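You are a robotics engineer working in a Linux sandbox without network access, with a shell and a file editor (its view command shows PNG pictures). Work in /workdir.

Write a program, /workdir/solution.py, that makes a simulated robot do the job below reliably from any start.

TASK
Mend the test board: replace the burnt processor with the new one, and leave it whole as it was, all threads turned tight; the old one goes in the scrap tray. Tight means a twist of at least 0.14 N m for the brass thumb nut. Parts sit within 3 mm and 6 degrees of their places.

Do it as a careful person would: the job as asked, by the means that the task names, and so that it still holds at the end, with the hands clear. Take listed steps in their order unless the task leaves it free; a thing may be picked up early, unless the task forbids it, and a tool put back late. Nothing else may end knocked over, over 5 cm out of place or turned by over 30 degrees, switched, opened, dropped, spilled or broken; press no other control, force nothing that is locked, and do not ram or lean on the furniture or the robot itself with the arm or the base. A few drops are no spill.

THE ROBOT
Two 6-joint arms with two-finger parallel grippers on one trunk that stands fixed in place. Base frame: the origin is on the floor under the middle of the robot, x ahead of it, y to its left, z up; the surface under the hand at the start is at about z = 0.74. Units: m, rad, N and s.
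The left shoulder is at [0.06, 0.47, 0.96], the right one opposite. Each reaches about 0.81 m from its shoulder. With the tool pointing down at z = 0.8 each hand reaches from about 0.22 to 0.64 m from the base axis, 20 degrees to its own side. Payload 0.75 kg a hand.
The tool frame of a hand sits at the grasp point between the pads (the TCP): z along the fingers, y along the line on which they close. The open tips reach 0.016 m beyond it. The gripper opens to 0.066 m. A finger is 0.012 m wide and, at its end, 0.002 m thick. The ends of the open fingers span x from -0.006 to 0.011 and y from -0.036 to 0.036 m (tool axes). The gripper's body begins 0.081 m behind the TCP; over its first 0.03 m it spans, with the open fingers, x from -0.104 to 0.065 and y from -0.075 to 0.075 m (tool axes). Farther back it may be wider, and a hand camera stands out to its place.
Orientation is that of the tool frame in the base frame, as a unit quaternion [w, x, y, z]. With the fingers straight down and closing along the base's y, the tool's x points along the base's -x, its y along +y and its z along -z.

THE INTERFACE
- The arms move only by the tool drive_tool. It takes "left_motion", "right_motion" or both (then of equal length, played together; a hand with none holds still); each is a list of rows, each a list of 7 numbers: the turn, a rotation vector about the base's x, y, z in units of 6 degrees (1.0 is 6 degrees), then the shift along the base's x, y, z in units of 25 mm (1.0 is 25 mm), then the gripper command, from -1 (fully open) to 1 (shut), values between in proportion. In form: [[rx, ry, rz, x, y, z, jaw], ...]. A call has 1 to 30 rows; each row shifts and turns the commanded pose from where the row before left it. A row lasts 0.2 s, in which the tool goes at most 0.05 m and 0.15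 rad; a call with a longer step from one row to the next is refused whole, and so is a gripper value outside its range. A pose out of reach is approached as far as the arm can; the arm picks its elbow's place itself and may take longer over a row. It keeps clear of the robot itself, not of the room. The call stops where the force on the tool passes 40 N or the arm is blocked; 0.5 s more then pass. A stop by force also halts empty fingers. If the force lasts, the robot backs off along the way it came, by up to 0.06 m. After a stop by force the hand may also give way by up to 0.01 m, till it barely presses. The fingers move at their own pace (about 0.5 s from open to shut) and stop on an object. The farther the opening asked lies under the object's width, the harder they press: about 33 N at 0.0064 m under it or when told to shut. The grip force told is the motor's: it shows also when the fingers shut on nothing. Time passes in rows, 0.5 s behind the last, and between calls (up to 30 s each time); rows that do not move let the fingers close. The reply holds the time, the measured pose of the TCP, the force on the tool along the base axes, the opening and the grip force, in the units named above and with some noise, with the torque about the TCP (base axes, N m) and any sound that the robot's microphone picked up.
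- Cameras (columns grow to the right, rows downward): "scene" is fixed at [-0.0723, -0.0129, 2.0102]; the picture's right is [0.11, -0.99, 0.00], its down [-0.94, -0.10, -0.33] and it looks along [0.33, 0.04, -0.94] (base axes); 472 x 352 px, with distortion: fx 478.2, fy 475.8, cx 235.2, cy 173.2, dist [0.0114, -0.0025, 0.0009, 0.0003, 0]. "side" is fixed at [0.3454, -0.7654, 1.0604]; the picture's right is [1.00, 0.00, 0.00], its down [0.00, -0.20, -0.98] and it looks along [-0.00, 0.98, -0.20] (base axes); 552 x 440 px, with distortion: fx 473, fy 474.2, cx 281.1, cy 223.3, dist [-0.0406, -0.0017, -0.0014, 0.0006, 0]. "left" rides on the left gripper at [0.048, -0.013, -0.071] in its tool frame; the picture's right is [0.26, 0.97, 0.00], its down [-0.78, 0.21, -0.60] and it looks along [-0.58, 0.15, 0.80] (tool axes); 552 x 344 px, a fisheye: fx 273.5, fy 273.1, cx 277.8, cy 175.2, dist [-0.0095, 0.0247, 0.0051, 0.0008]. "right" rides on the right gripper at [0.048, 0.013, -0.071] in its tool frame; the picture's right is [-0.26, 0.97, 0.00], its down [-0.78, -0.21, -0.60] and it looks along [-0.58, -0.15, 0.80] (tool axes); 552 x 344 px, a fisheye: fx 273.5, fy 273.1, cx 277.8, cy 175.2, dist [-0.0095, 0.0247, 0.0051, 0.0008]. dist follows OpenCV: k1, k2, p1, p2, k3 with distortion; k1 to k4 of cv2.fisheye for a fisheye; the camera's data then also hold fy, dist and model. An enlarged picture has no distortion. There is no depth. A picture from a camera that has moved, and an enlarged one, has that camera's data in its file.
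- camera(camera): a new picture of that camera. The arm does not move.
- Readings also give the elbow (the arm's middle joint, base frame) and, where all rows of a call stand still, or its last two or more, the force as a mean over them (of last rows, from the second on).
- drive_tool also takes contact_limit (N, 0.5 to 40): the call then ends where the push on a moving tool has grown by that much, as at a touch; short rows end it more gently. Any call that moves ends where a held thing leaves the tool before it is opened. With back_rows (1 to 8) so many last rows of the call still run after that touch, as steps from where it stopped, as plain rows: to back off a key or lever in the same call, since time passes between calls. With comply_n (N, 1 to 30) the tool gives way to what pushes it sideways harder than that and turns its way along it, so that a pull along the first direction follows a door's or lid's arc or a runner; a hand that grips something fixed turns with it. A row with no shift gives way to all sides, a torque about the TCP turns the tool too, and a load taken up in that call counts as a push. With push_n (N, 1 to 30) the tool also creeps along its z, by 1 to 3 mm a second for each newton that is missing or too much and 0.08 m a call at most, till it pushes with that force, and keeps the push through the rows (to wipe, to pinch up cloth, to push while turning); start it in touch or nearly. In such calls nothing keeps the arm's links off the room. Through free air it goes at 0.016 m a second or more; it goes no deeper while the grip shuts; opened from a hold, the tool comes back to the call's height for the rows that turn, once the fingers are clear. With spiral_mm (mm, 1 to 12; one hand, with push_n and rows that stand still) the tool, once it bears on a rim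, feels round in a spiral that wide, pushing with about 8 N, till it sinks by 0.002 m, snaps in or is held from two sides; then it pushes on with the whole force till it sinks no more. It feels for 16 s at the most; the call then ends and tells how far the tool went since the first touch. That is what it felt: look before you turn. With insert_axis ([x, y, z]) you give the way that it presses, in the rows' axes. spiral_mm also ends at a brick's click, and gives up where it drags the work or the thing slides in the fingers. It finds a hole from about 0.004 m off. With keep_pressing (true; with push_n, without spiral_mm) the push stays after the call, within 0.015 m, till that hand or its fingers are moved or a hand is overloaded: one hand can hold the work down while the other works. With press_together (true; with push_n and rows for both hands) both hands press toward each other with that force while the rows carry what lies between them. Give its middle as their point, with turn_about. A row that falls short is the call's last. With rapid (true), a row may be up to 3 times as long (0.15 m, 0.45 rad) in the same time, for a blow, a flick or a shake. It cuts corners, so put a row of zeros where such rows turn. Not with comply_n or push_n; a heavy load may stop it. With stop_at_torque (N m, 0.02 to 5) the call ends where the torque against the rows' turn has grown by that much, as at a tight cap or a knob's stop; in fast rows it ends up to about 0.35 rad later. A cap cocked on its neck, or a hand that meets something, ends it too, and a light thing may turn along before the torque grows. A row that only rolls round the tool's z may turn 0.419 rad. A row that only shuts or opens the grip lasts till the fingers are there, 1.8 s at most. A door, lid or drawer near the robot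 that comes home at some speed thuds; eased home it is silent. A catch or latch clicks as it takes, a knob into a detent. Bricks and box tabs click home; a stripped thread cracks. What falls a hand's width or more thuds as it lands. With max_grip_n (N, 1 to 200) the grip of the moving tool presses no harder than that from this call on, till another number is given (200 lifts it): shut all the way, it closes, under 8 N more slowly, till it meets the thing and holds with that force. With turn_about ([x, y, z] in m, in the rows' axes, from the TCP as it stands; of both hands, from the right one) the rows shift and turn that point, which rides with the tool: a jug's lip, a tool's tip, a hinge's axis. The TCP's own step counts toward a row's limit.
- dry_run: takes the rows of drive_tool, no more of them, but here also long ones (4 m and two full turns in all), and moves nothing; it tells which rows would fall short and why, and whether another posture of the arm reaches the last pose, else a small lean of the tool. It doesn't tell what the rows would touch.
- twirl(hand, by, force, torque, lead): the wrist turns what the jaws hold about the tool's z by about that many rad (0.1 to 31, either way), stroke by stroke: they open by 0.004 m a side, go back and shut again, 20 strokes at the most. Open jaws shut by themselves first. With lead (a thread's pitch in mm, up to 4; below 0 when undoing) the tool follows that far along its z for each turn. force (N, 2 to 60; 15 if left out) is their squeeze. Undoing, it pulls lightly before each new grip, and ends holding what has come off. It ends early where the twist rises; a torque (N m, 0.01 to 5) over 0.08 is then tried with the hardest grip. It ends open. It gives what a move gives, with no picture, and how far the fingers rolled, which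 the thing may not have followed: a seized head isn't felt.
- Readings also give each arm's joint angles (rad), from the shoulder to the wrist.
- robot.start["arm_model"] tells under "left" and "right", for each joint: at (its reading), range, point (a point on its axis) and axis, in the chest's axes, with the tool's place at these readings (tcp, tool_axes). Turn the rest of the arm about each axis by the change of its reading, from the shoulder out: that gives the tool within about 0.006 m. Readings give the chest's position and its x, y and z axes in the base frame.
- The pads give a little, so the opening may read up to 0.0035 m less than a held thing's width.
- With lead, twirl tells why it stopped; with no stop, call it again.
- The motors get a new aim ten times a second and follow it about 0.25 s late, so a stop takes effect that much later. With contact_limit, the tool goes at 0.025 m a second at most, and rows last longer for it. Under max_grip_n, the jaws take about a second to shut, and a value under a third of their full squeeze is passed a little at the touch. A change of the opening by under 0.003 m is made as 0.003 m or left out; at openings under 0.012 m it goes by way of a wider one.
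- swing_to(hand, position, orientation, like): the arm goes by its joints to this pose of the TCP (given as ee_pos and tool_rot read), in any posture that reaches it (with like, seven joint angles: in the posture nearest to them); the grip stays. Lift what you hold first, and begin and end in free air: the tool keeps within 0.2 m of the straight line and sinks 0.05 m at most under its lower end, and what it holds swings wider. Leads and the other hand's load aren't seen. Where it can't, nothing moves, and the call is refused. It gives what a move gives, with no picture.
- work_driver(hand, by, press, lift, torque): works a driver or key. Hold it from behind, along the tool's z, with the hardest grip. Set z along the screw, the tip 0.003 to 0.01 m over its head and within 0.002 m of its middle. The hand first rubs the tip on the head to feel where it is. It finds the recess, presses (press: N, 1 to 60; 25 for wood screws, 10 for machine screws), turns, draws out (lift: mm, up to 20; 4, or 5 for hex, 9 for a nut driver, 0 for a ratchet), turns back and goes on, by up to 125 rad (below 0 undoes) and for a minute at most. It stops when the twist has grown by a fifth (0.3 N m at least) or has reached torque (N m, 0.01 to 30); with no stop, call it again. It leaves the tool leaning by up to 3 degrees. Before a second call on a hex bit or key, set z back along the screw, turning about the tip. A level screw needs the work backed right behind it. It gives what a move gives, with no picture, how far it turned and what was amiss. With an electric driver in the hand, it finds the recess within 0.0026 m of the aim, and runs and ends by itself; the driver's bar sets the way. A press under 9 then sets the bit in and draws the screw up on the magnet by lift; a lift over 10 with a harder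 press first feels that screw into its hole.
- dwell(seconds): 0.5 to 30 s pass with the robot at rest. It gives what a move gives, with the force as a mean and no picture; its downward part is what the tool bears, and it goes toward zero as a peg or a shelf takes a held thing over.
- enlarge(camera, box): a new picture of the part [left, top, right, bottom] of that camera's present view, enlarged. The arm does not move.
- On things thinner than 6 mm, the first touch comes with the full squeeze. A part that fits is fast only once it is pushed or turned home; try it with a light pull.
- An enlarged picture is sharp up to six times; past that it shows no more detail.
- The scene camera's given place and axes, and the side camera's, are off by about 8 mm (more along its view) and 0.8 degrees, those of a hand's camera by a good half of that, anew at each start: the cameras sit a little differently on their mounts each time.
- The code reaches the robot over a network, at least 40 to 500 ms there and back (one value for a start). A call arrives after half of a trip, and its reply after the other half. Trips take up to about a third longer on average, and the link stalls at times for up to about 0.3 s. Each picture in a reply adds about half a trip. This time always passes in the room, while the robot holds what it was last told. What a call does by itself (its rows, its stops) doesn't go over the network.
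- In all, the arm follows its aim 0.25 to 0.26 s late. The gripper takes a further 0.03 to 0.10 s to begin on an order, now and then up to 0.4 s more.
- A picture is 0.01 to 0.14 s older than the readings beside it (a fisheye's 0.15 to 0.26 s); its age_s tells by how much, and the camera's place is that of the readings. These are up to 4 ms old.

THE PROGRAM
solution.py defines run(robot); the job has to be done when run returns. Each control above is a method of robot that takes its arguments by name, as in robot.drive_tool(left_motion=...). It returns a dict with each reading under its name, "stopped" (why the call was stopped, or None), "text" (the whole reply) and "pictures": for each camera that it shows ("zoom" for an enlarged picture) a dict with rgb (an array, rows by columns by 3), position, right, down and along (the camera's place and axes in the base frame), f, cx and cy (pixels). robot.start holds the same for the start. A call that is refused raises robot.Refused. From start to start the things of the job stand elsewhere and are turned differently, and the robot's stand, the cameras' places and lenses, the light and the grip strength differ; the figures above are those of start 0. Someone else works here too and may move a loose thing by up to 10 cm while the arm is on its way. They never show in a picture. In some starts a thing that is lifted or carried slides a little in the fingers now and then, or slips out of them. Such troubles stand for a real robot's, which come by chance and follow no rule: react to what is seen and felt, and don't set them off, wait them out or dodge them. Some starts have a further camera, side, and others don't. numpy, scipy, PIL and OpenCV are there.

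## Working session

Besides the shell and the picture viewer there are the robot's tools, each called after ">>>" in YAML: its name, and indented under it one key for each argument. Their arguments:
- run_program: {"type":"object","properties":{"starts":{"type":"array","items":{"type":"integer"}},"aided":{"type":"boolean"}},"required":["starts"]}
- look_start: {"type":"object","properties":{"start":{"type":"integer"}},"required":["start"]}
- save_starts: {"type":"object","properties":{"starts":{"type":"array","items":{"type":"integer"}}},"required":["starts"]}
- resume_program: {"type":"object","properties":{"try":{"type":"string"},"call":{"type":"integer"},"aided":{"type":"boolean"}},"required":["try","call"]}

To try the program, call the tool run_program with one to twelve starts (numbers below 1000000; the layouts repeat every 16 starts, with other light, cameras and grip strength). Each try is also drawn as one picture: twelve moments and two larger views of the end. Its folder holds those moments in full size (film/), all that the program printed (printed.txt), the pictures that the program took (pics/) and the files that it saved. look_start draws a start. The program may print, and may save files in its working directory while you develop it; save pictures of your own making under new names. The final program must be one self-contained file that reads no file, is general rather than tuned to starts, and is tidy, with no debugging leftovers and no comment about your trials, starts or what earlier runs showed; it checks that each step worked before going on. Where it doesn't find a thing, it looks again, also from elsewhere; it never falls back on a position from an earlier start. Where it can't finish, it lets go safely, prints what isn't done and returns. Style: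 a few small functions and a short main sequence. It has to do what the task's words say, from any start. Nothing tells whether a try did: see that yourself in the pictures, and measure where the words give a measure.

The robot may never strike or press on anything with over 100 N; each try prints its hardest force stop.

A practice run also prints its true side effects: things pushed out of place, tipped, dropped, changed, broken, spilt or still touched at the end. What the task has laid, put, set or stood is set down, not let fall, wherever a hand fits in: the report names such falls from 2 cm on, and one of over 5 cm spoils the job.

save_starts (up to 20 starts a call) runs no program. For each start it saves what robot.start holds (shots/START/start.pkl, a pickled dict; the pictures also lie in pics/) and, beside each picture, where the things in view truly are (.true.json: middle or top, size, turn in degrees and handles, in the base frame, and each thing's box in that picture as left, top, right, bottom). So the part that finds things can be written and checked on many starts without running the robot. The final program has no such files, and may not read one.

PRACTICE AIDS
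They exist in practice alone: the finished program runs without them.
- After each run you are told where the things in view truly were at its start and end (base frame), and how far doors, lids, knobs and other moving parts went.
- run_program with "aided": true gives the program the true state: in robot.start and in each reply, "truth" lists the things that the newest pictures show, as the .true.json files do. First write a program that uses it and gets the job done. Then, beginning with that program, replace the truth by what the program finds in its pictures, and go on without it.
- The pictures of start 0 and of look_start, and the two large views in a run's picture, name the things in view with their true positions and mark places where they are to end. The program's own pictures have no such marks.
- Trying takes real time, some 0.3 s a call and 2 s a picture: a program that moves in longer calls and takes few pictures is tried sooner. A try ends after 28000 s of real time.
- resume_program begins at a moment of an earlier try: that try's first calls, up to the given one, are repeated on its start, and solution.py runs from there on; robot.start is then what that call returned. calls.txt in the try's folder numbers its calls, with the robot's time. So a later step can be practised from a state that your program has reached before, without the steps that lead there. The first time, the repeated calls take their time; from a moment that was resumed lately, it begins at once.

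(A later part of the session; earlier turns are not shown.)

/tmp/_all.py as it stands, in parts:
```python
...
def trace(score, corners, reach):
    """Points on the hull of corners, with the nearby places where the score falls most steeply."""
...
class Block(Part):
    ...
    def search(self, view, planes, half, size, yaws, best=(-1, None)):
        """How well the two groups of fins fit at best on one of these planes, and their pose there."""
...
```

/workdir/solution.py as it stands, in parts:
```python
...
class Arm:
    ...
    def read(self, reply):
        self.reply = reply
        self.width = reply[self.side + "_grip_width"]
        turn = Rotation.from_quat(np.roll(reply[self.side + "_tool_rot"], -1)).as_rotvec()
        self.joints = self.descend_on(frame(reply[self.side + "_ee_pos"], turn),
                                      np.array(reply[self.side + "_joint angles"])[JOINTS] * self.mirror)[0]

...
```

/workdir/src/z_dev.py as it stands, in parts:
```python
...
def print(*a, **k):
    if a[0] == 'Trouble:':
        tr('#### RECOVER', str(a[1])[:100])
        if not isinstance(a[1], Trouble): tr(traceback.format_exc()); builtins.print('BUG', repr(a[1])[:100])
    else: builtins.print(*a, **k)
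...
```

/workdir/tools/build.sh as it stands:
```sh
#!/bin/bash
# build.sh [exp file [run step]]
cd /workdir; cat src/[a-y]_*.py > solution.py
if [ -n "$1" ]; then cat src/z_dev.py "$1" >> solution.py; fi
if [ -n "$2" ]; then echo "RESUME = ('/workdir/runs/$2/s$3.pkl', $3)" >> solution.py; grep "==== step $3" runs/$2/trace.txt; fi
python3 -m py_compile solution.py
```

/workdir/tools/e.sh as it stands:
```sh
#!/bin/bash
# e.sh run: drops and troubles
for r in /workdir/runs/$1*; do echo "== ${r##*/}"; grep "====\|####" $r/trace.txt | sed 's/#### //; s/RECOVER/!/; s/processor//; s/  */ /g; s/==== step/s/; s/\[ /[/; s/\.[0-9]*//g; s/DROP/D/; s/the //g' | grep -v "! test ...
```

>>> run_program:
  starts: [422,423,424,425,426,427,429,431,433,434,442,443]
  aided: true

```text
start 422: the program ran to its end; ended at 1615 s after 1146 calls; force stops 0; side effects: none; picture: runs/089_start422/film.png
truly, at the start (base frame, m): new processor middle [0.311, -0.234, 0.755], turned -104.0 degrees; finned aluminium block middle [0.462, -0.038, 0.78], turned -90.0 degrees; black clamp bar middle [0.462, -0.038, 0.773], turned -90.0 degrees; brass thumb nut middle [0.462, 0.022, 0.788], turned -90.0 degrees; brass thumb nut middle [0.462, -0.098, 0.788], turned -90.0 degrees; rig scrap top [0.457, -0.213, 0.744], turned -103.0 degrees; pink chip rest middle [0.312, 0.167, 0.746], turned -90.0 degrees; pink chip rest middle [0.311, -0.234, 0.746], turned -104.0 degrees; scrap tray middle [0.457, -0.213, 0.751], turned -103.0 degrees; disk caddy middle [0.437, -0.413, 0.745], turned -87.0 degrees; black blower middle [0.317, -0.415, 0.745], turned -98.0 degrees; copper heat pipe middle [0.547, -0.508, 0.753], turned -90.0 degrees; swab tube middle [0.365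, 0.357, 0.781], turned -90.0 degrees; pink cooler rest middle [0.547, -0.51, 0.748], turned -90.0 degrees; blue main board middle [0.377, -0.56, 0.748], turned -88.0 degrees; test board leaflet middle [0.742, -0.147, 0.873], turned -92.0 degrees
truly, at the end (base frame, m): new processor middle [0.462, -0.038, 0.761], turned -90.0 degrees; finned aluminium block middle [0.462, -0.038, 0.78], turned -90.0 degrees; black clamp bar middle [0.463, -0.038, 0.774], turned -90.0 degrees; brass thumb nut middle [0.462, 0.022, 0.789], turned -61.0 degrees; brass thumb nut middle [0.462, -0.098, 0.788], turned -142.0 degrees; burnt processor middle [0.448, -0.219, 0.746], turned -102.0 degrees; rig scrap top [0.457, -0.213, 0.744], turned -103.0 degrees; yellow dusting brush middle [0.365, 0.47, 0.785], turned -90.0 degrees; blue spray bottle middle [0.365, 0.585, 0.793], turned -90.0 degrees; orange spray cap middle [0.365, 0.525, 0.752], turned -90.0 degrees; blue main board middle [0.377, -0.56, 0.748], turned -88.0 degrees; swab tube middle [0.365, 0.357, 0.781], turned -90.0 degrees; green swab lid middle [0.365, 0.413, 0.748], turned -90.0 degrees; black blower middle [0.317, -0.415, 0.745], turned -98.0 degrees; disk caddy middle [0.437, -0.413, 0.745], turned -87.0 degrees; copper heat pipe middle [0.547, -0.508, 0.753], turned -90.0 degrees
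DONE

start 423: the program ran to its end; ended at 1263 s after 1131 calls; force stops 0; side effects: none; picture: runs/089_start423/film.png
truly, at the start (base frame, m): new processor middle [0.284, 0.05, 0.755], turned -80.0 degrees; finned aluminium block middle [0.462, 0.162, 0.78], turned -90.0 degrees; black clamp bar middle [0.462, 0.162, 0.773], turned -90.0 degrees; brass thumb nut middle [0.462, 0.222, 0.788], turned -90.0 degrees; brass thumb nut middle [0.462, 0.102, 0.788], turned -90.0 degrees; rig scrap top [0.471, -0.03, 0.744], turned -80.0 degrees; black blower middle [0.317, -0.215, 0.745], turned -98.0 degrees; scrap tray middle [0.471, -0.03, 0.751], turned -80.0 degrees; pink chip rest middle [0.284, 0.05, 0.746], turned -80.0 degrees; disk caddy middle [0.437, -0.213, 0.745], turned -87.0 degrees; pink chip rest middle [0.312, 0.367, 0.746], turned -90.0 degrees; copper heat pipe middle [0.547, -0.308, 0.753], turned -90.0 degrees; swab tube middle [0.365, 0.557, 0.781], turned -90.0 degrees; blue main board middle [0.377, -0.36, 0.748], turned -88.0 degrees; pink cooler rest middle [0.547, -0.31, 0.748], turned -90.0 degrees; green swab lid middle [0.365, 0.613, 0.748], turned -90.0 degrees
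truly, at the end (base frame, m): new processor middle [0.462, 0.162, 0.761], turned -90.0 degrees; finned aluminium block middle [0.462, 0.162, 0.78], turned -90.0 degrees; black clamp bar middle [0.462, 0.161, 0.773], turned -91.0 degrees; brass thumb nut middle [0.462, 0.222, 0.789], turned -90.0 degrees; brass thumb nut middle [0.462, 0.102, 0.788], turned -107.0 degrees; burnt processor middle [0.464, -0.023, 0.746], turned -81.0 degrees; rig scrap top [0.471, -0.03, 0.744], turned -81.0 degrees; swab tube middle [0.365, 0.557, 0.781], turned -90.0 degrees; yellow dusting brush middle [0.365, 0.67, 0.785], turned -90.0 degrees; green swab lid middle [0.365, 0.613, 0.748], turned -90.0 degrees; pink chip rest middle [0.312, 0.367, 0.746], turned -90.0 degrees; blue main board middle [0.377, -0.36, 0.748], turned -88.0 degrees; orange spray cap middle [0.365, 0.725, 0.752], turned -90.0 degrees; blue spray bottle middle [0.365, 0.785, 0.793], turned -90.0 degrees; black blower middle [0.317, -0.215, 0.745], turned -98.0 degrees; pink cooler rest middle [0.547, -0.31, 0.748], turned -90.0 degrees
DONE

start 424: the program ran to its end; ended at 1438 s after 1158 calls; force stops 0; side effects: none; picture: runs/089_start424/film.png
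truly, at the start (base frame, m): new processor middle [0.294, 0.01, 0.755], turned -100.0 degrees; finned aluminium block middle [0.412, 0.162, 0.78], turned -90.0 degrees; black clamp bar middle [0.412, 0.162, 0.773], turned -90.0 degrees; brass thumb nut middle [0.412, 0.222, 0.788], turned -90.0 degrees; brass thumb nut middle [0.412, 0.102, 0.788], turned -90.0 degrees; rig scrap top [0.437, -0.038, 0.744], turned -90.0 degrees; scrap tray middle [0.437, -0.038, 0.751], turned -90.0 degrees; pink chip rest middle [0.294, 0.01, 0.746], turned -100.0 degrees; swab tube middle [0.315, 0.557, 0.781], turned -90.0 degrees; pink chip rest middle [0.262, 0.367, 0.746], turned -90.0 degrees; disk caddy middle [0.387, -0.213, 0.745], turned -87.0 degrees; black blower middle [0.267, -0.215, 0.745], turned -98.0 degrees; green swab lid middle [0.315, 0.613, 0.748], turned -90.0 degrees; copper heat pipe middle [0.497, -0.308, 0.753], turned -90.0 degrees; yellow dusting brush middle [0.315, 0.67, 0.785], turned -90.0 degrees; test board leaflet middle [0.69, 0.202, 0.873], turned -75.0 degrees
truly, at the end (base frame, m): new processor middle [0.412, 0.162, 0.761], turned -90.0 degrees; finned aluminium block middle [0.412, 0.162, 0.78], turned -90.0 degrees; black clamp bar middle [0.413, 0.162, 0.774], turned -90.0 degrees; brass thumb nut middle [0.412, 0.222, 0.789], turned -4.0 degrees; brass thumb nut middle [0.412, 0.102, 0.788], turned -168.0 degrees; burnt processor middle [0.431, -0.031, 0.746], turned -90.0 degrees; rig scrap top [0.437, -0.038, 0.744], turned -90.0 degrees; swab tube middle [0.315, 0.557, 0.781], turned -90.0 degrees; yellow dusting brush middle [0.315, 0.67, 0.785], turned -90.0 degrees; green swab lid middle [0.315, 0.613, 0.748], turned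 -90.0 degrees; blue main board middle [0.327, -0.36, 0.748], turned -88.0 degrees; pink chip rest middle [0.262, 0.367, 0.746], turned -90.0 degrees; orange spray cap middle [0.315, 0.725, 0.752], turned -90.0 degrees; blue spray bottle middle [0.315, 0.785, 0.793], turned -90.0 degrees; white cleaning caddy middle [0.5, 0.69, 0.754], turned -90.0 degrees; pink cooler rest middle [0.497, -0.31, 0.748], turned -90.0 degrees
DONE

start 425: the program ran to its end; ended at 1563 s after 1122 calls; force stops 0; side effects: none; picture: runs/089_start425/film.png
truly, at the start (base frame, m): new processor middle [0.297, -0.04, 0.755], turned -92.0 degrees; finned aluminium block middle [0.412, 0.112, 0.78], turned -90.0 degrees; black clamp bar middle [0.412, 0.112, 0.773], turned -90.0 degrees; brass thumb nut middle [0.412, 0.172, 0.788], turned -90.0 degrees; brass thumb nut middle [0.412, 0.052, 0.788], turned -90.0 degrees; rig scrap top [0.424, -0.088, 0.744], turned -56.0 degrees; pink chip rest middle [0.262, 0.317, 0.746], turned -90.0 degrees; pink chip rest middle [0.297, -0.04, 0.746], turned -92.0 degrees; scrap tray middle [0.424, -0.088, 0.751], turned -56.0 degrees; disk caddy middle [0.387, -0.263, 0.745], turned -87.0 degrees; black blower middle [0.267, -0.265, 0.745], turned -98.0 degrees; swab tube middle [0.315, 0.507, 0.781], turned -90.0 degrees; copper heat pipe middle [0.497, -0.358, 0.753], turned -90.0 degrees; test board leaflet middle [0.679, 0.022, 0.873], turned -96.0 degrees; pink cooler rest middle [0.497, -0.36, 0.748], turned -90.0 degrees; blue main board middle [0.327, -0.41, 0.748], turned -88.0 degrees
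truly, at the end (base frame, m): new processor middle [0.412, 0.112, 0.761], turned -90.0 degrees; finned aluminium block middle [0.412, 0.112, 0.78], turned -90.0 degrees; black clamp bar middle [0.413, 0.111, 0.774], turned -90.0 degrees; brass thumb nut middle [0.412, 0.172, 0.789], turned 15.0 degrees; brass thumb nut middle [0.412, 0.052, 0.788], turned 161.0 degrees; burnt processor middle [0.418, -0.08, 0.746], turned -57.0 degrees; rig scrap top [0.424, -0.088, 0.744], turned -56.0 degrees; swab tube middle [0.315, 0.507, 0.781], turned -90.0 degrees; yellow dusting brush middle [0.315, 0.62, 0.785], turned -90.0 degrees; green swab lid middle [0.315, 0.563, 0.748], turned -90.0 degrees; blue main board middle [0.327, -0.41, 0.748], turned -88.0 degrees; orange spray cap middle [0.315, 0.675, 0.752], turned -90.0 degrees; blue spray bottle middle [0.315, 0.735, 0.793], turned -90.0 degrees; pink chip rest middle [0.262, 0.317, 0.746], turned -90.0 degrees; pink cooler rest middle [0.497, -0.36, 0.748], turned -90.0 degrees; black blower middle [0.267, -0.265, 0.745], turned -98.0 degrees
DONE

start 426: the program ran to its end; ended at 1637 s after 1488 calls; force stops 0; side effects: none; picture: runs/089_start426/film.png
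truly, at the start (base frame, m): new processor middle [0.315, -0.034, 0.755], turned -96.0 degrees; finned aluminium block middle [0.462, 0.062, 0.78], turned -90.0 degrees; black clamp bar middle [0.462, 0.062, 0.773], turned -90.0 degrees; brass thumb nut middle [0.462, 0.122, 0.788], turned -90.0 degrees; brass thumb nut middle [0.462, 0.002, 0.788], turned -90.0 degrees; rig scrap top [0.487, -0.138, 0.744], turned -90.0 degrees; pink chip rest middle [0.315, -0.034, 0.746], turned -96.0 degrees; pink chip rest middle [0.312, 0.267, 0.746], turned -90.0 degrees; scrap tray middle [0.487, -0.138, 0.751], turned -90.0 degrees; black blower middle [0.317, -0.315, 0.745], turned -98.0 degrees; swab tube middle [0.365, 0.457, 0.781], turned -90.0 degrees; disk caddy middle [0.437, -0.313, 0.745], turned -87.0 degrees; test board leaflet middle [0.72, 0.113, 0.873], turned -90.0 degrees; green swab lid middle [0.365, 0.513, 0.748], turned -90.0 degrees; copper heat pipe middle [0.547, -0.408, 0.753], turned -90.0 degrees
truly, at the end (base frame, m): new processor middle [0.462, 0.062, 0.761], turned -90.0 degrees; finned aluminium block middle [0.462, 0.062, 0.78], turned -90.0 degrees; black clamp bar middle [0.463, 0.062, 0.774], turned -90.0 degrees; brass thumb nut middle [0.462, 0.122, 0.789], turned -18.0 degrees; brass thumb nut middle [0.462, 0.002, 0.788], turned 7.0 degrees; burnt processor middle [0.48, -0.144, 0.746], turned -90.0 degrees; rig scrap top [0.487, -0.138, 0.744], turned -90.0 degrees; swab tube middle [0.365, 0.457, 0.781], turned -90.0 degrees; yellow dusting brush middle [0.365, 0.57, 0.785], turned -90.0 degrees; green swab lid middle [0.365, 0.513, 0.748], turned -90.0 degrees; blue main board middle [0.377, -0.46, 0.748], turned -88.0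 degrees; orange spray cap middle [0.365, 0.625, 0.752], turned -90.0 degrees; blue spray bottle middle [0.365, 0.685, 0.793], turned -90.0 degrees; black blower middle [0.317, -0.315, 0.745], turned -98.0 degrees; pink chip rest middle [0.312, 0.267, 0.746], turned -90.0 degrees; disk caddy middle [0.437, -0.313, 0.745], turned -87.0 degrees
DONE

start 427: the program ran to its end; ended at 1870 s after 1400 calls; force stops 1, the hardest at 40 N; side effects: none; picture: runs/089_start427/film.png
truly, at the start (base frame, m): new processor middle [0.302, 0.016, 0.755], turned -81.0 degrees; finned aluminium block middle [0.462, 0.062, 0.78], turned -90.0 degrees; black clamp bar middle [0.462, 0.062, 0.773], turned -90.0 degrees; brass thumb nut middle [0.462, 0.122, 0.788], turned -90.0 degrees; brass thumb nut middle [0.462, 0.002, 0.788], turned -90.0 degrees; rig scrap top [0.487, -0.138, 0.744], turned -90.0 degrees; scrap tray middle [0.487, -0.138, 0.751], turned -90.0 degrees; disk caddy middle [0.437, -0.313, 0.745], turned -87.0 degrees; pink chip rest middle [0.302, 0.016, 0.746], turned -81.0 degrees; black blower middle [0.317, -0.315, 0.745], turned -98.0 degrees; test board leaflet middle [0.693, -0.077, 0.873], turned -91.0 degrees; copper heat pipe middle [0.547, -0.408, 0.753], turned -90.0 degrees; pink chip rest middle [0.312, 0.267, 0.746], turned -90.0 degrees; pink cooler rest middle [0.547, -0.41, 0.748], turned -90.0 degrees; blue main board middle [0.377, -0.46, 0.748], turned -88.0 degrees; left lid hinge middle [0.647, -0.445, 0.766], turned -95.0 degrees
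truly, at the end (base frame, m): new processor middle [0.462, 0.062, 0.761], turned -90.0 degrees; finned aluminium block middle [0.462, 0.062, 0.78], turned -90.0 degrees; black clamp bar middle [0.463, 0.062, 0.774], turned -90.0 degrees; brass thumb nut middle [0.462, 0.122, 0.789], turned -52.0 degrees; brass thumb nut middle [0.462, 0.002, 0.788], turned 148.0 degrees; burnt processor middle [0.479, -0.145, 0.746], turned -90.0 degrees; rig scrap top [0.487, -0.138, 0.744], turned -90.0 degrees; yellow dusting brush middle [0.365, 0.57, 0.785], turned -90.0 degrees; swab tube middle [0.365, 0.457, 0.781], turned -90.0 degrees; green swab lid middle [0.365, 0.513, 0.748], turned -90.0 degrees; orange spray cap middle [0.365, 0.625, 0.752], turned -90.0 degrees; blue main board middle [0.377, -0.46, 0.748], turned -88.0 degrees; blue spray bottle middle [0.365, 0.685, 0.793], turned -90.0 degrees; black blower middle [0.317, -0.315, 0.745], turned -98.0 degrees; pink chip rest middle [0.312, 0.267, 0.746], turned -90.0 degrees; disk caddy middle [0.437, -0.313, 0.745], turned -87.0 degrees
DONE

start 429: the program ran to its end; ended at 1626 s after 1231 calls; force stops 0; side effects: none; picture: runs/089_start429/film.png
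truly, at the start (base frame, m): new processor middle [0.278, -0.009, 0.755], turned -59.0 degrees; finned aluminium block middle [0.362, 0.212, 0.78], turned -90.0 degrees; black clamp bar middle [0.362, 0.212, 0.773], turned -90.0 degrees; brass thumb nut middle [0.362, 0.272, 0.788], turned -90.0 degrees; brass thumb nut middle [0.362, 0.152, 0.788], turned -90.0 degrees; rig scrap top [0.387, 0.012, 0.744], turned -90.0 degrees; pink chip rest middle [0.278, -0.009, 0.746], turned -59.0 degrees; scrap tray middle [0.387, 0.012, 0.751], turned -90.0 degrees; swab tube middle [0.265, 0.607, 0.781], turned -90.0 degrees; pink chip rest middle [0.212, 0.417, 0.746], turned -90.0 degrees; disk caddy middle [0.337, -0.163, 0.745], turned -87.0 degrees; black blower middle [0.217, -0.165, 0.745], turned -98.0 degrees; green swab lid middle [0.265, 0.663, 0.748], turned -90.0 degrees; test board leaflet middle [0.601, 0.12, 0.873], turned -84.0 degrees; yellow dusting brush middle [0.265, 0.72, 0.785], turned -90.0 degrees; copper heat pipe middle [0.447, -0.258, 0.753], turned -90.0 degrees
truly, at the end (base frame, m): new processor middle [0.362, 0.212, 0.761], turned -90.0 degrees; finned aluminium block middle [0.362, 0.212, 0.78], turned -90.0 degrees; black clamp bar middle [0.362, 0.212, 0.773], turned -90.0 degrees; brass thumb nut middle [0.362, 0.272, 0.789], turned -78.0 degrees; brass thumb nut middle [0.362, 0.152, 0.788], turned -139.0 degrees; burnt processor middle [0.381, 0.021, 0.746], turned -90.0 degrees; rig scrap top [0.387, 0.012, 0.744], turned -90.0 degrees; swab tube middle [0.265, 0.607, 0.781], turned -90.0 degrees; pink chip rest middle [0.212, 0.417, 0.746], turned -90.0 degrees; green swab lid middle [0.265, 0.663, 0.748], turned -90.0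 degrees; yellow dusting brush middle [0.265, 0.72, 0.785], turned -90.0 degrees; blue main board middle [0.277, -0.31, 0.748], turned -88.0 degrees; orange spray cap middle [0.265, 0.775, 0.752], turned -90.0 degrees; right lid hinge middle [0.547, -0.365, 0.766], turned -85.0 degrees; white cleaning caddy middle [0.45, 0.74, 0.754], turned -90.0 degrees; blue spray bottle middle [0.265, 0.835, 0.793], turned -90.0 degrees
DONE

start 431: the program ran to its end; ended at 1446 s after 1086 calls; force stops 0; side effects: none; picture: runs/089_start431/film.png
truly, at the start (base frame, m): new processor middle [0.283, -0.02, 0.755], turned -110.0 degrees; finned aluminium block middle [0.362, 0.212, 0.78], turned -90.0 degrees; black clamp bar middle [0.362, 0.212, 0.773], turned -90.0 degrees; brass thumb nut middle [0.362, 0.272, 0.788], turned -90.0 degrees; brass thumb nut middle [0.362, 0.152, 0.788], turned -90.0 degrees; rig scrap top [0.387, 0.012, 0.744], turned -90.0 degrees; pink chip rest middle [0.283, -0.02, 0.746], turned -110.0 degrees; scrap tray middle [0.387, 0.012, 0.751], turned -90.0 degrees; disk caddy middle [0.337, -0.163, 0.745], turned -87.0 degrees; black blower middle [0.217, -0.165, 0.745], turned -98.0 degrees; pink chip rest middle [0.212, 0.417, 0.746], turned -90.0 degrees; swab tube middle [0.265, 0.607, 0.781], turned -90.0 degrees; copper heat pipe middle [0.447, -0.258, 0.753], turned -90.0 degrees; test board leaflet middle [0.665, 0.196, 0.873], turned -86.0 degrees; pink cooler rest middle [0.447, -0.26, 0.748], turned -90.0 degrees; blue main board middle [0.277, -0.31, 0.748], turned -88.0 degrees
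truly, at the end (base frame, m): new processor middle [0.362, 0.212, 0.761], turned -90.0 degrees; finned aluminium block middle [0.362, 0.212, 0.78], turned -90.0 degrees; black clamp bar middle [0.363, 0.211, 0.774], turned -90.0 degrees; brass thumb nut middle [0.362, 0.272, 0.789], turned -12.0 degrees; brass thumb nut middle [0.362, 0.152, 0.788], turned -165.0 degrees; burnt processor middle [0.382, 0.025, 0.746], turned -90.0 degrees; rig scrap top [0.387, 0.012, 0.744], turned -90.0 degrees; swab tube middle [0.265, 0.607, 0.781], turned -90.0 degrees; green swab lid middle [0.265, 0.663, 0.748], turned -90.0 degrees; pink chip rest middle [0.212, 0.417, 0.746], turned -90.0 degrees; yellow dusting brush middle [0.265, 0.72, 0.785], turned -90.0 degrees; blue main board middle [0.277, -0.31, 0.748], turned -88.0 degrees; orange spray cap middle [0.265, 0.775, 0.752], turned -90.0 degrees; blue spray bottle middle [0.265, 0.835, 0.793], turned -90.0 degrees; right lid hinge middle [0.547, -0.365, 0.766], turned -85.0 degrees; white cleaning caddy middle [0.45, 0.74, 0.754], turned -90.0 degrees
DONE

start 433: the program ran to its end; ended at 1308 s after 1077 calls; force stops 0; side effects: none; picture: runs/089_start433/film.png
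truly, at the start (base frame, m): new processor middle [0.31, 0.062, 0.755], turned -91.0 degrees; finned aluminium block middle [0.412, 0.212, 0.78], turned -90.0 degrees; black clamp bar middle [0.412, 0.212, 0.773], turned -90.0 degrees; brass thumb nut middle [0.412, 0.272, 0.788], turned -90.0 degrees; brass thumb nut middle [0.412, 0.152, 0.788], turned -90.0 degrees; rig scrap top [0.424, 0.036, 0.744], turned 24.0 degrees; pink chip rest middle [0.31, 0.062, 0.746], turned -91.0 degrees; scrap tray middle [0.424, 0.036, 0.751], turned 24.0 degrees; black blower middle [0.267, -0.165, 0.745], turned -98.0 degrees; disk caddy middle [0.387, -0.163, 0.745], turned -87.0 degrees; swab tube middle [0.315, 0.607, 0.781], turned -90.0 degrees; pink chip rest middle [0.262, 0.417, 0.746], turned -90.0 degrees; copper heat pipe middle [0.497, -0.258, 0.753], turned -90.0 degrees; green swab lid middle [0.315, 0.663, 0.748], turned -90.0 degrees; blue main board middle [0.327, -0.31, 0.748], turned -88.0 degrees; yellow dusting brush middle [0.315, 0.72, 0.785], turned -90.0 degrees
truly, at the end (base frame, m): new processor middle [0.412, 0.212, 0.761], turned -90.0 degrees; finned aluminium block middle [0.412, 0.212, 0.78], turned -90.0 degrees; black clamp bar middle [0.412, 0.212, 0.774], turned -91.0 degrees; brass thumb nut middle [0.412, 0.272, 0.789], turned -70.0 degrees; brass thumb nut middle [0.412, 0.152, 0.788], turned -106.0 degrees; burnt processor middle [0.415, 0.043, 0.746], turned -65.0 degrees; rig scrap top [0.424, 0.036, 0.744], turned 24.0 degrees; swab tube middle [0.315, 0.607, 0.781], turned -90.0 degrees; yellow dusting brush middle [0.315, 0.72, 0.785], turned -90.0 degrees; green swab lid middle [0.315, 0.663, 0.748], turned -90.0 degrees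; orange spray cap middle [0.315, 0.775, 0.752], turned -90.0 degrees; blue spray bottle middle [0.315, 0.835, 0.793], turned -90.0 degrees; blue main board middle [0.327, -0.31, 0.748], turned -88.0 degrees; pink chip rest middle [0.262, 0.417, 0.746], turned -90.0 degrees; pink cooler rest middle [0.497, -0.26, 0.748], turned -90.0 degrees; right lid hinge middle [0.597, -0.365, 0.766], turned -85.0 degrees
DONE

start 434: the program ran to its end; ended at 1239 s after 1067 calls; force stops 0; side effects: none; picture: runs/089_start434/film.png
truly, at the start (base frame, m): new processor middle [0.342, 0.041, 0.755], turned -93.0 degrees; finned aluminium block middle [0.462, 0.212, 0.78], turned -90.0 degrees; black clamp bar middle [0.462, 0.212, 0.773], turned -90.0 degrees; brass thumb nut middle [0.462, 0.272, 0.788], turned -90.0 degrees; brass thumb nut middle [0.462, 0.152, 0.788], turned -90.0 degrees; rig scrap top [0.487, 0.012, 0.744], turned -90.0 degrees; pink chip rest middle [0.312, 0.417, 0.746], turned -90.0 degrees; pink chip rest middle [0.342, 0.041, 0.746], turned -93.0 degrees; swab tube middle [0.365, 0.607, 0.781], turned -90.0 degrees; black blower middle [0.317, -0.165, 0.745], turned -98.0 degrees; disk caddy middle [0.437, -0.163, 0.745], turned -87.0 degrees; scrap tray middle [0.487, 0.012, 0.751], turned -90.0 degrees; green swab lid middle [0.365, 0.663, 0.748], turned -90.0 degrees; yellow dusting brush middle [0.365, 0.72, 0.785], turned -90.0 degrees; test board leaflet middle [0.691, 0.194, 0.873], turned -91.0 degrees; blue main board middle [0.377, -0.31, 0.748], turned -88.0 degrees
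truly, at the end (base frame, m): new processor middle [0.462, 0.212, 0.761], turned -90.0 degrees; finned aluminium block middle [0.462, 0.212, 0.78], turned -90.0 degrees; black clamp bar middle [0.463, 0.212, 0.774], turned -90.0 degrees; brass thumb nut middle [0.462, 0.272, 0.789], turned -68.0 degrees; brass thumb nut middle [0.462, 0.152, 0.788], turned -127.0 degrees; burnt processor middle [0.482, 0.019, 0.746], turned -91.0 degrees; rig scrap top [0.487, 0.012, 0.744], turned -90.0 degrees; swab tube middle [0.365, 0.607, 0.781], turned -90.0 degrees; pink chip rest middle [0.312, 0.417, 0.746], turned -90.0 degrees; green swab lid middle [0.365, 0.663, 0.748], turned -90.0 degrees; yellow dusting brush middle [0.365, 0.72, 0.785], turned -90.0 degrees; blue main board middle [0.377, -0.31, 0.748], turned -88.0 degrees; orange spray cap middle [0.365, 0.775, 0.752], turned -90.0 degrees; blue spray bottle middle [0.365, 0.835, 0.793], turned -90.0 degrees; black blower middle [0.317, -0.165, 0.745], turned -98.0 degrees
DONE

start 442: the program ran to its end; ended at 1495 s after 1154 calls; force stops 0; side effects: none; picture: runs/089_start442/film.png
truly, at the start (base frame, m): new processor middle [0.315, -0.034, 0.755], turned -96.0 degrees; finned aluminium block middle [0.462, 0.062, 0.78], turned -90.0 degrees; black clamp bar middle [0.462, 0.062, 0.773], turned -90.0 degrees; brass thumb nut middle [0.462, 0.122, 0.788], turned -90.0 degrees; brass thumb nut middle [0.462, 0.002, 0.788], turned -90.0 degrees; rig scrap top [0.487, -0.138, 0.744], turned -90.0 degrees; pink chip rest middle [0.312, 0.267, 0.746], turned -90.0 degrees; swab tube middle [0.365, 0.457, 0.781], turned -90.0 degrees; pink chip rest middle [0.315, -0.034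, 0.746], turned -96.0 degrees; test board leaflet middle [0.72, 0.113, 0.873], turned -90.0 degrees; green swab lid middle [0.365, 0.513, 0.748], turned -90.0 degrees; scrap tray middle [0.487, -0.138, 0.751], turned -90.0 degrees; yellow dusting brush middle [0.365, 0.57, 0.785], turned -90.0 degrees; black blower middle [0.317, -0.315, 0.745], turned -98.0 degrees; disk caddy middle [0.437, -0.313, 0.745], turned -87.0 degrees
truly, at the end (base frame, m): new processor middle [0.462, 0.062, 0.761], turned -90.0 degrees; finned aluminium block middle [0.462, 0.062, 0.78], turned -90.0 degrees; black clamp bar middle [0.463, 0.062, 0.774], turned -90.0 degrees; brass thumb nut middle [0.462, 0.122, 0.789], turned -18.0 degrees; brass thumb nut middle [0.462, 0.002, 0.788], turned 57.0 degrees; burnt processor middle [0.472, -0.147, 0.746], turned -91.0 degrees; rig scrap top [0.487, -0.138, 0.744], turned -90.0 degrees; swab tube middle [0.365, 0.457, 0.781], turned -90.0 degrees; yellow dusting brush middle [0.365, 0.57, 0.785], turned -90.0 degrees; green swab lid middle [0.365, 0.513, 0.748], turned -90.0 degrees; orange spray cap middle [0.365, 0.625, 0.752], turned -90.0 degrees; blue main board middle [0.377, -0.46, 0.748], turned -88.0 degrees; blue spray bottle middle [0.365, 0.685, 0.793], turned -90.0 degrees; black blower middle [0.317, -0.315, 0.745], turned -98.0 degrees; pink chip rest middle [0.312, 0.267, 0.746], turned -90.0 degrees; disk caddy middle [0.437, -0.313, 0.745], turned -87.0 degrees
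DONE

start 443: the program ran to its end; ended at 1696 s after 1200 calls; force stops 0; side effects: none; picture: runs/089_start443/film.png
truly, at the start (base frame, m): new processor middle [0.302, 0.016, 0.755], turned -81.0 degrees; finned aluminium block middle [0.462, 0.062, 0.78], turned -90.0 degrees; black clamp bar middle [0.462, 0.062, 0.773], turned -90.0 degrees; brass thumb nut middle [0.462, 0.122, 0.788], turned -90.0 degrees; brass thumb nut middle [0.462, 0.002, 0.788], turned -90.0 degrees; rig scrap top [0.487, -0.138, 0.744], turned -90.0 degrees; pink chip rest middle [0.312, 0.267, 0.746], turned -90.0 degrees; pink chip rest middle [0.302, 0.016, 0.746], turned -81.0 degrees; black blower middle [0.317, -0.315, 0.745], turned -98.0 degrees; scrap tray middle [0.487, -0.138, 0.751], turned -90.0 degrees; swab tube middle [0.365, 0.457, 0.781], turned -90.0 degrees; disk caddy middle [0.437, -0.313, 0.745], turned -87.0 degrees
truly, at the end (base frame, m): new processor middle [0.462, 0.062, 0.761], turned -90.0 degrees; finned aluminium block middle [0.462, 0.062, 0.78], turned -90.0 degrees; black clamp bar middle [0.463, 0.061, 0.773], turned -90.0 degrees; brass thumb nut middle [0.462, 0.122, 0.789], turned -3.0 degrees; brass thumb nut middle [0.462, 0.002, 0.788], turned -130.0 degrees; burnt processor middle [0.478, -0.146, 0.746], turned -90.0 degrees; rig scrap top [0.487, -0.138, 0.744], turned -90.0 degrees; yellow dusting brush middle [0.365, 0.57, 0.785], turned -90.0 degrees; swab tube middle [0.365, 0.457, 0.781], turned -90.0 degrees; green swab lid middle [0.365, 0.513, 0.748], turned -90.0 degrees; blue main board middle [0.377, -0.46, 0.748], turned -88.0 degrees; orange spray cap middle [0.365, 0.625, 0.752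], turned -90.0 degrees; blue spray bottle middle [0.365, 0.685, 0.793], turned -90.0 degrees; black blower middle [0.317, -0.315, 0.745], turned -98.0 degrees; pink chip rest middle [0.312, 0.267, 0.746], turned -90.0 degrees; disk caddy middle [0.437, -0.313, 0.745], turned -87.0 degrees
DONE
```

```bash
cd /workdir; bash tools/e.sh 089 100 | grep -v '^$' | paste -sd' ' | sed 's/== 089_start/\n/g'
```

```text
422 
423 
424 
425 
426 s8 853 ! right nut has fallen over 
427 s2 232 ! stopped in row 1 (left hand): force on tool passed its limit at 40 N (readings are from  s3 420 ! stopped in row 5 (left hand): held thing left tool; commanded pose is now measured o s3 470 ! stopped in row 10 (left hand): held thing left tool; commanded pose is now measured  s5 715 ! stopped in row 9 (left hand): held thing left tool; commanded pose is now measured o 
429 s8 783 ! right nut is not as it should be 
431 
433 
434 
442 s4 507 ! stopped in row 2 (right hand): held thing left tool; commanded pose is now measured  
443
```

```bash
cd /workdir && python3 - <<'E'
import glob,re,numpy as np
for d in sorted(glob.glob('runs/089*')):
    step=0; S={}
    for l in open(d+'/trace.txt'):
        m=re.search(r'==== step (\d+)',l)
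        if m: step=int(m.group(1))
        m=re.search(r'roll: q(\S+) lag (\S+) T(\S+)',l)
        if m: S.setdefault(step,[]).append((float(m.group(1)),float(m.group(2)),float(m.group(3))))
    tw=lambda a:[(t+7*l/1000)/2 for q,l,t in a]
    print(d[-3:],'free',' '.join(f'{np.median(tw(S[k])):.3f}' for k in (7,8)),'|',' | '.join(' '.join(f'{t:.2f}' for t in tw(S[k])[-4:])+f' n{len(S[k])}' for k in (9,10,11)))
E
```

```text
422 free 0.043 0.035 | 0.21 0.26 0.25 0.31 n13 | 0.25 0.30 0.36 n3 | 0.40 0.35 0.22 0.42 n4
423 free 0.026 0.064 | 0.36 0.40 0.34 n3 | 0.37 0.39 0.25 0.38 n4 | 0.28 0.29 0.25 0.32 n5
424 free 0.009 0.042 | 0.21 0.25 0.22 0.31 n13 | 0.25 0.25 0.27 0.35 n5 | 0.26 0.32 0.20 0.33 n24
425 free 0.046 0.033 | 0.26 0.26 0.30 0.33 n17 | 0.19 0.24 0.30 0.37 n4 | 0.23 0.33 0.23 0.37 n14
426 free 0.043 0.051 | 0.23 0.24 0.27 0.31 n10 | 0.24 0.29 0.30 0.31 n6 | 0.39 0.35 0.41 n3
427 free 0.032 0.054 | 0.26 0.21 0.28 0.30 n15 | 0.29 0.28 0.34 n3 | 0.19 0.36 0.24 0.32 n5
429 free 0.065 0.059 | 0.23 0.29 0.33 n3 | 0.28 0.39 0.33 n3 | 0.39 0.33 0.28 0.35 n4
431 free 0.055 0.073 | 0.32 0.23 0.25 0.35 n15 | 0.26 0.29 0.28 0.32 n5 | 0.43 0.20 0.28 0.32 n5
433 free 0.056 0.046 | 0.22 0.30 0.29 0.43 n11 | 0.24 0.30 0.33 n3 | 0.34 0.30 0.29 0.31 n5
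434 free 0.054 0.067 | 0.26 0.27 0.29 0.32 n12 | 0.25 0.32 0.32 n3 | 0.36 0.41 0.22 0.41 n4
442 free 0.054 0.056 | 0.16 0.26 0.25 0.32 n16 | 0.16 0.23 0.34 0.33 n6 | 0.30 0.35 0.20 0.36 n4
443 free 0.044 0.057 | 0.22 0.25 0.29 0.38 n25 | 0.23 0.24 0.26 0.31 n5 | 0.37 0.34 0.37 n3
```

```bash
cd /workdir && sed -n 130,270p src/b_view.py; bash tools/build.sh; wc -l solution.py; awk 'length>120' solution.py; grep -n "truth\|pickle\|open(\|tr(\|print(" solution.py; python3 - <<'E'
import ast,re,collections
src=open('/workdir/solution.py').read(); t=ast.parse(src)
names=collections.Counter(re.findall(r'[A-Za-z_]\w*',src))
for n in ast.walk(t):
    if isinstance(n,(ast.FunctionDef,ast.ClassDef)) and names[n.name]<2: print('unused',n.name)
    if isinstance(n,ast.FunctionDef) and n.end_lineno-n.lineno>22: print('long',n.name,n.end_lineno-n.lineno)
for n in t.body:
    if isinstance(n,ast.Assign):
        for x in ast.walk(n.targets[0]):
            if isinstance(x,ast.Name) and names[x.id]<2: print('unused',x.id)
E
```

```text
    profile = map_coordinates(score, [probes[..., 1], probes[..., 0]], order=1, cval=np.nan)
    fall = np.nan_to_num(profile[:, :-2] - profile[:, 2:])
    best = (fall * (1 - 0.5 * (steps[1:-1] / (reach + 1)) ** 2))[:, 1:-1].argmax(1) + 1
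    before, peak, after = (fall[np.arange(len(best)), best + d] for d in (-1, 0, 1))
    offset = steps[best + 1] + np.clip((after - before) / (4 * (2 * peak - before - after) + 1e-6), -0.5, 0.5)
    seen = np.isfinite(profile[:, len(steps) // 2])
    sharp = seen & (peak > max(1.0, 0.2 * np.percentile(peak[seen], 70) if seen.any() else 0))
    return mix[sharp], normals[sharp], ((mix @ corners) * normals).sum(1)[sharp] + offset[sharp], seen.sum()


def fit_outlines(scores, shapes, spread, reaches):
    """Fit convex outlines to the edges of score pictures.

    shapes(x) gives the corners in each picture; spread is how far x may lie from zero.
    Returns x and the share of the visible outline that lies on an edge.
    """
    x = np.zeros(len(spread))

    def misses(x):
        return np.concatenate([((mix @ corners) * normals).sum(1) - found
                               for corners, (mix, normals, found, _) in zip(shapes(x * spread), traces)])

    for reach in reaches:
        traces = [trace(score, corners, reach) for score, corners in zip(scores, shapes(x * spread))]
        soft = max(reach / 4, 0.7)
        x = least_squares(lambda x: np.r_[softened(misses(x), soft), 3 * soft * x], x, max_nfev=12).x
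    return x * spread, (abs(misses(x)) < 1.5).sum() / max(sum(t[3] for t in traces), 60)


def softened(misses, scale):
    """Residuals whose squares grow only slowly beyond scale."""
    return np.sign(misses) * scale * np.sqrt(np.log1p((misses / scale) ** 2))


# ---------------------------------------------------------------- the board as a landmark

MAP_STEP = 0.4 * MM
MAP = grid(upright(0, 0, PCB), 0.12, MAP_STEP)
PATCH = 16


def print_of(flat):
    """The fine print of the circuit board in a flattened picture, and where it is seen."""
    seen = cv2.morphologyEx(is_red(blurred(flat, 2.5)).astype(np.uint8), cv2.MORPH_CLOSE, np.ones((7, 7)))
    seen = cv2.erode(seen, np.ones((5, 5))) & cv2.erode(np.uint8(flat.any(-1)), np.ones((13, 13)))
    light = np.log(np.maximum(flat[..., 1] + 0.3 * flat[..., 0], 0) + 10)
    return np.clip(blurred(light, 1.0) - blurred(light, 3), -0.15, 0.15) * seen, seen


def match_print(view, known, reach):
    """Places on the board, and the pixels at which the view shows them."""
    fine, seen = print_of(view.flatten(MAP))
    known = grainy(np.pad(known, reach), 0.01)
    pairs = []
    for row in range(PATCH, len(fine) - PATCH, PATCH):
        for col in range(PATCH, len(fine) - PATCH, PATCH):
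            patch = np.s_[row - PATCH:row + PATCH + 1, col - PATCH:col + PATCH + 1]
            if seen[patch].mean() < 0.7:
                continue
            around = known[row - PATCH:row + PATCH + 1 + 2 * reach, col - PATCH:col + PATCH + 1 + 2 * reach]
            likeness = cv2.matchTemplate(around, fine[patch], cv2.TM_CCOEFF_NORMED)
            _, top, _, (j, i) = cv2.minMaxLoc(likeness)
            if top > 0.35 and 0 < min(i, j) and max(i, j) < 2 * reach:
                sides = np.array([likeness[i - 1:i + 2:2, j], likeness[i, j - 1:j + 2:2]])
                peak = (i, j) + (sides[:, 1] - sides[:, 0]) / (4 * top - 2 * sides.sum(1) + 1e-9)
                pairs.append([row, col, *(peak - reach + (row, col))])
    if len(pairs) < 12:
        return None
    pairs = np.array(pairs)
    agree = cv2.findHomography(pairs[:, :2], pairs[:, 2:], cv2.RANSAC, 1 + reach / 60, maxIters=8000)[1]
    if agree is None or agree.sum() < 12:
        return None
    shown, true = (MAP[0, 0] + np.c_[p, np.zeros(len(p))] * MAP_STEP
                   for p in np.hsplit(pairs[agree[:, 0] > 0], 2))
    return true, view.project(shown)


class Bench:
    """The fixed camera, tied to the board, the map of the board's print, and the loose parts."""

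    def __init__(self, robot):
        self.robot = robot
        self.base = self.shift = np.eye(4)
        self.overview = self.known = self.gain = None
        self.parts = []

    def map_board(self):
        self.overview = View(self.robot.camera(camera="scene")["pictures"]["scene"])
        self.base = self.shift = inv(self.outline_board())
        self.overview.pose = self.shift @ self.overview.pose
        self.gain = self.overview.balance()
        self.align()
        quarters = [self.zoom(carry(upright(x, y, PCB), cuboid(0.1, 0.1, 0, 0)))
                    for x in (-0.042, 0.042) for y in (-0.042, 0.042)]
        prints, seen = zip(*(print_of(view.flatten(MAP)) for view in quarters))
        self.known = (sum(prints) / np.maximum(sum(seen), 1)).astype(np.float32)

    def ahead(self, places):
        """How far places lie ahead of the robot's platform."""
        return carry(inv(self.base), places)[..., 0] - PLATFORM_FRONT

    def bears(self, pose):
        """Whether a place lies on the bench, between the platform and the things at the back."""
        return self.ahead(pose[:3, 3]) > 0 and pose[0, 3] < 0.15

    def zoom(self, points):
        reply = self.robot.enlarge(camera="scene", box=self.overview.box_round(points))
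        view = View(reply["pictures"]["zoom"], self.gain)
        view.pose = self.shift @ view.pose
        return view

    def outline_board(self):
        places = grid(upright(0.45, 0, PCB), 0.6, 2.5 * MM)
        reds = blobs(is_red(self.overview.flatten(places)), places, bridge=7)
        squares = [(abs(length - PCB_SIDE) + abs(width - PCB_SIDE) + 0.03 * (1 - fill), pose)
                   for pose, length, width, fill in reds]
        miss, pose = min(squares, key=lambda s: s[0], default=(1, None))
        if miss > 0.04:
            raise Trouble("the test board is not in sight")
        return upright(pose[0, 3], pose[1, 3], 0, wrapped(yaw_of(pose), np.pi / 2))

    def align(self):
        """Correct the camera's pose so that the circuit board's outline fits."""
        slab = cuboid(PCB_SIDE, PCB_SIDE, -1.6 * MM, 0)
        view = self.zoom(carry(upright(0, 0, PCB), slab * 1.12))

        def lying(x):
            return frame(x[:3] + (0, 0, PCB), x[3:])

        x, match = fit_outlines([blurred(redness(view.rgb), 0.8)], lambda x: [view.project(carry(lying(x), slab))],
                                np.array([0.01, 0.01, 0.02, 0.01, 0.01, 0.05]), (10, 5, 3, 2))
        if match < 0.6:
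            raise Trouble("the outline of the test board is hidden")
        correction = upright(0, 0, PCB) @ inv(lying(x))
        self.shift = correction @ self.shift
        self.overview.pose = correction @ self.overview.pose


1815 solution.py
316:def match_print(view, known, reach):
710:            pairs = match_print(view, self.bench.known, reach)
1782:                print("Trouble:", trouble)
1814:        print("Not done:", "; ".join(name for name, _ in steps))
long match_print 25
long __init__ 23
long locate 25
```

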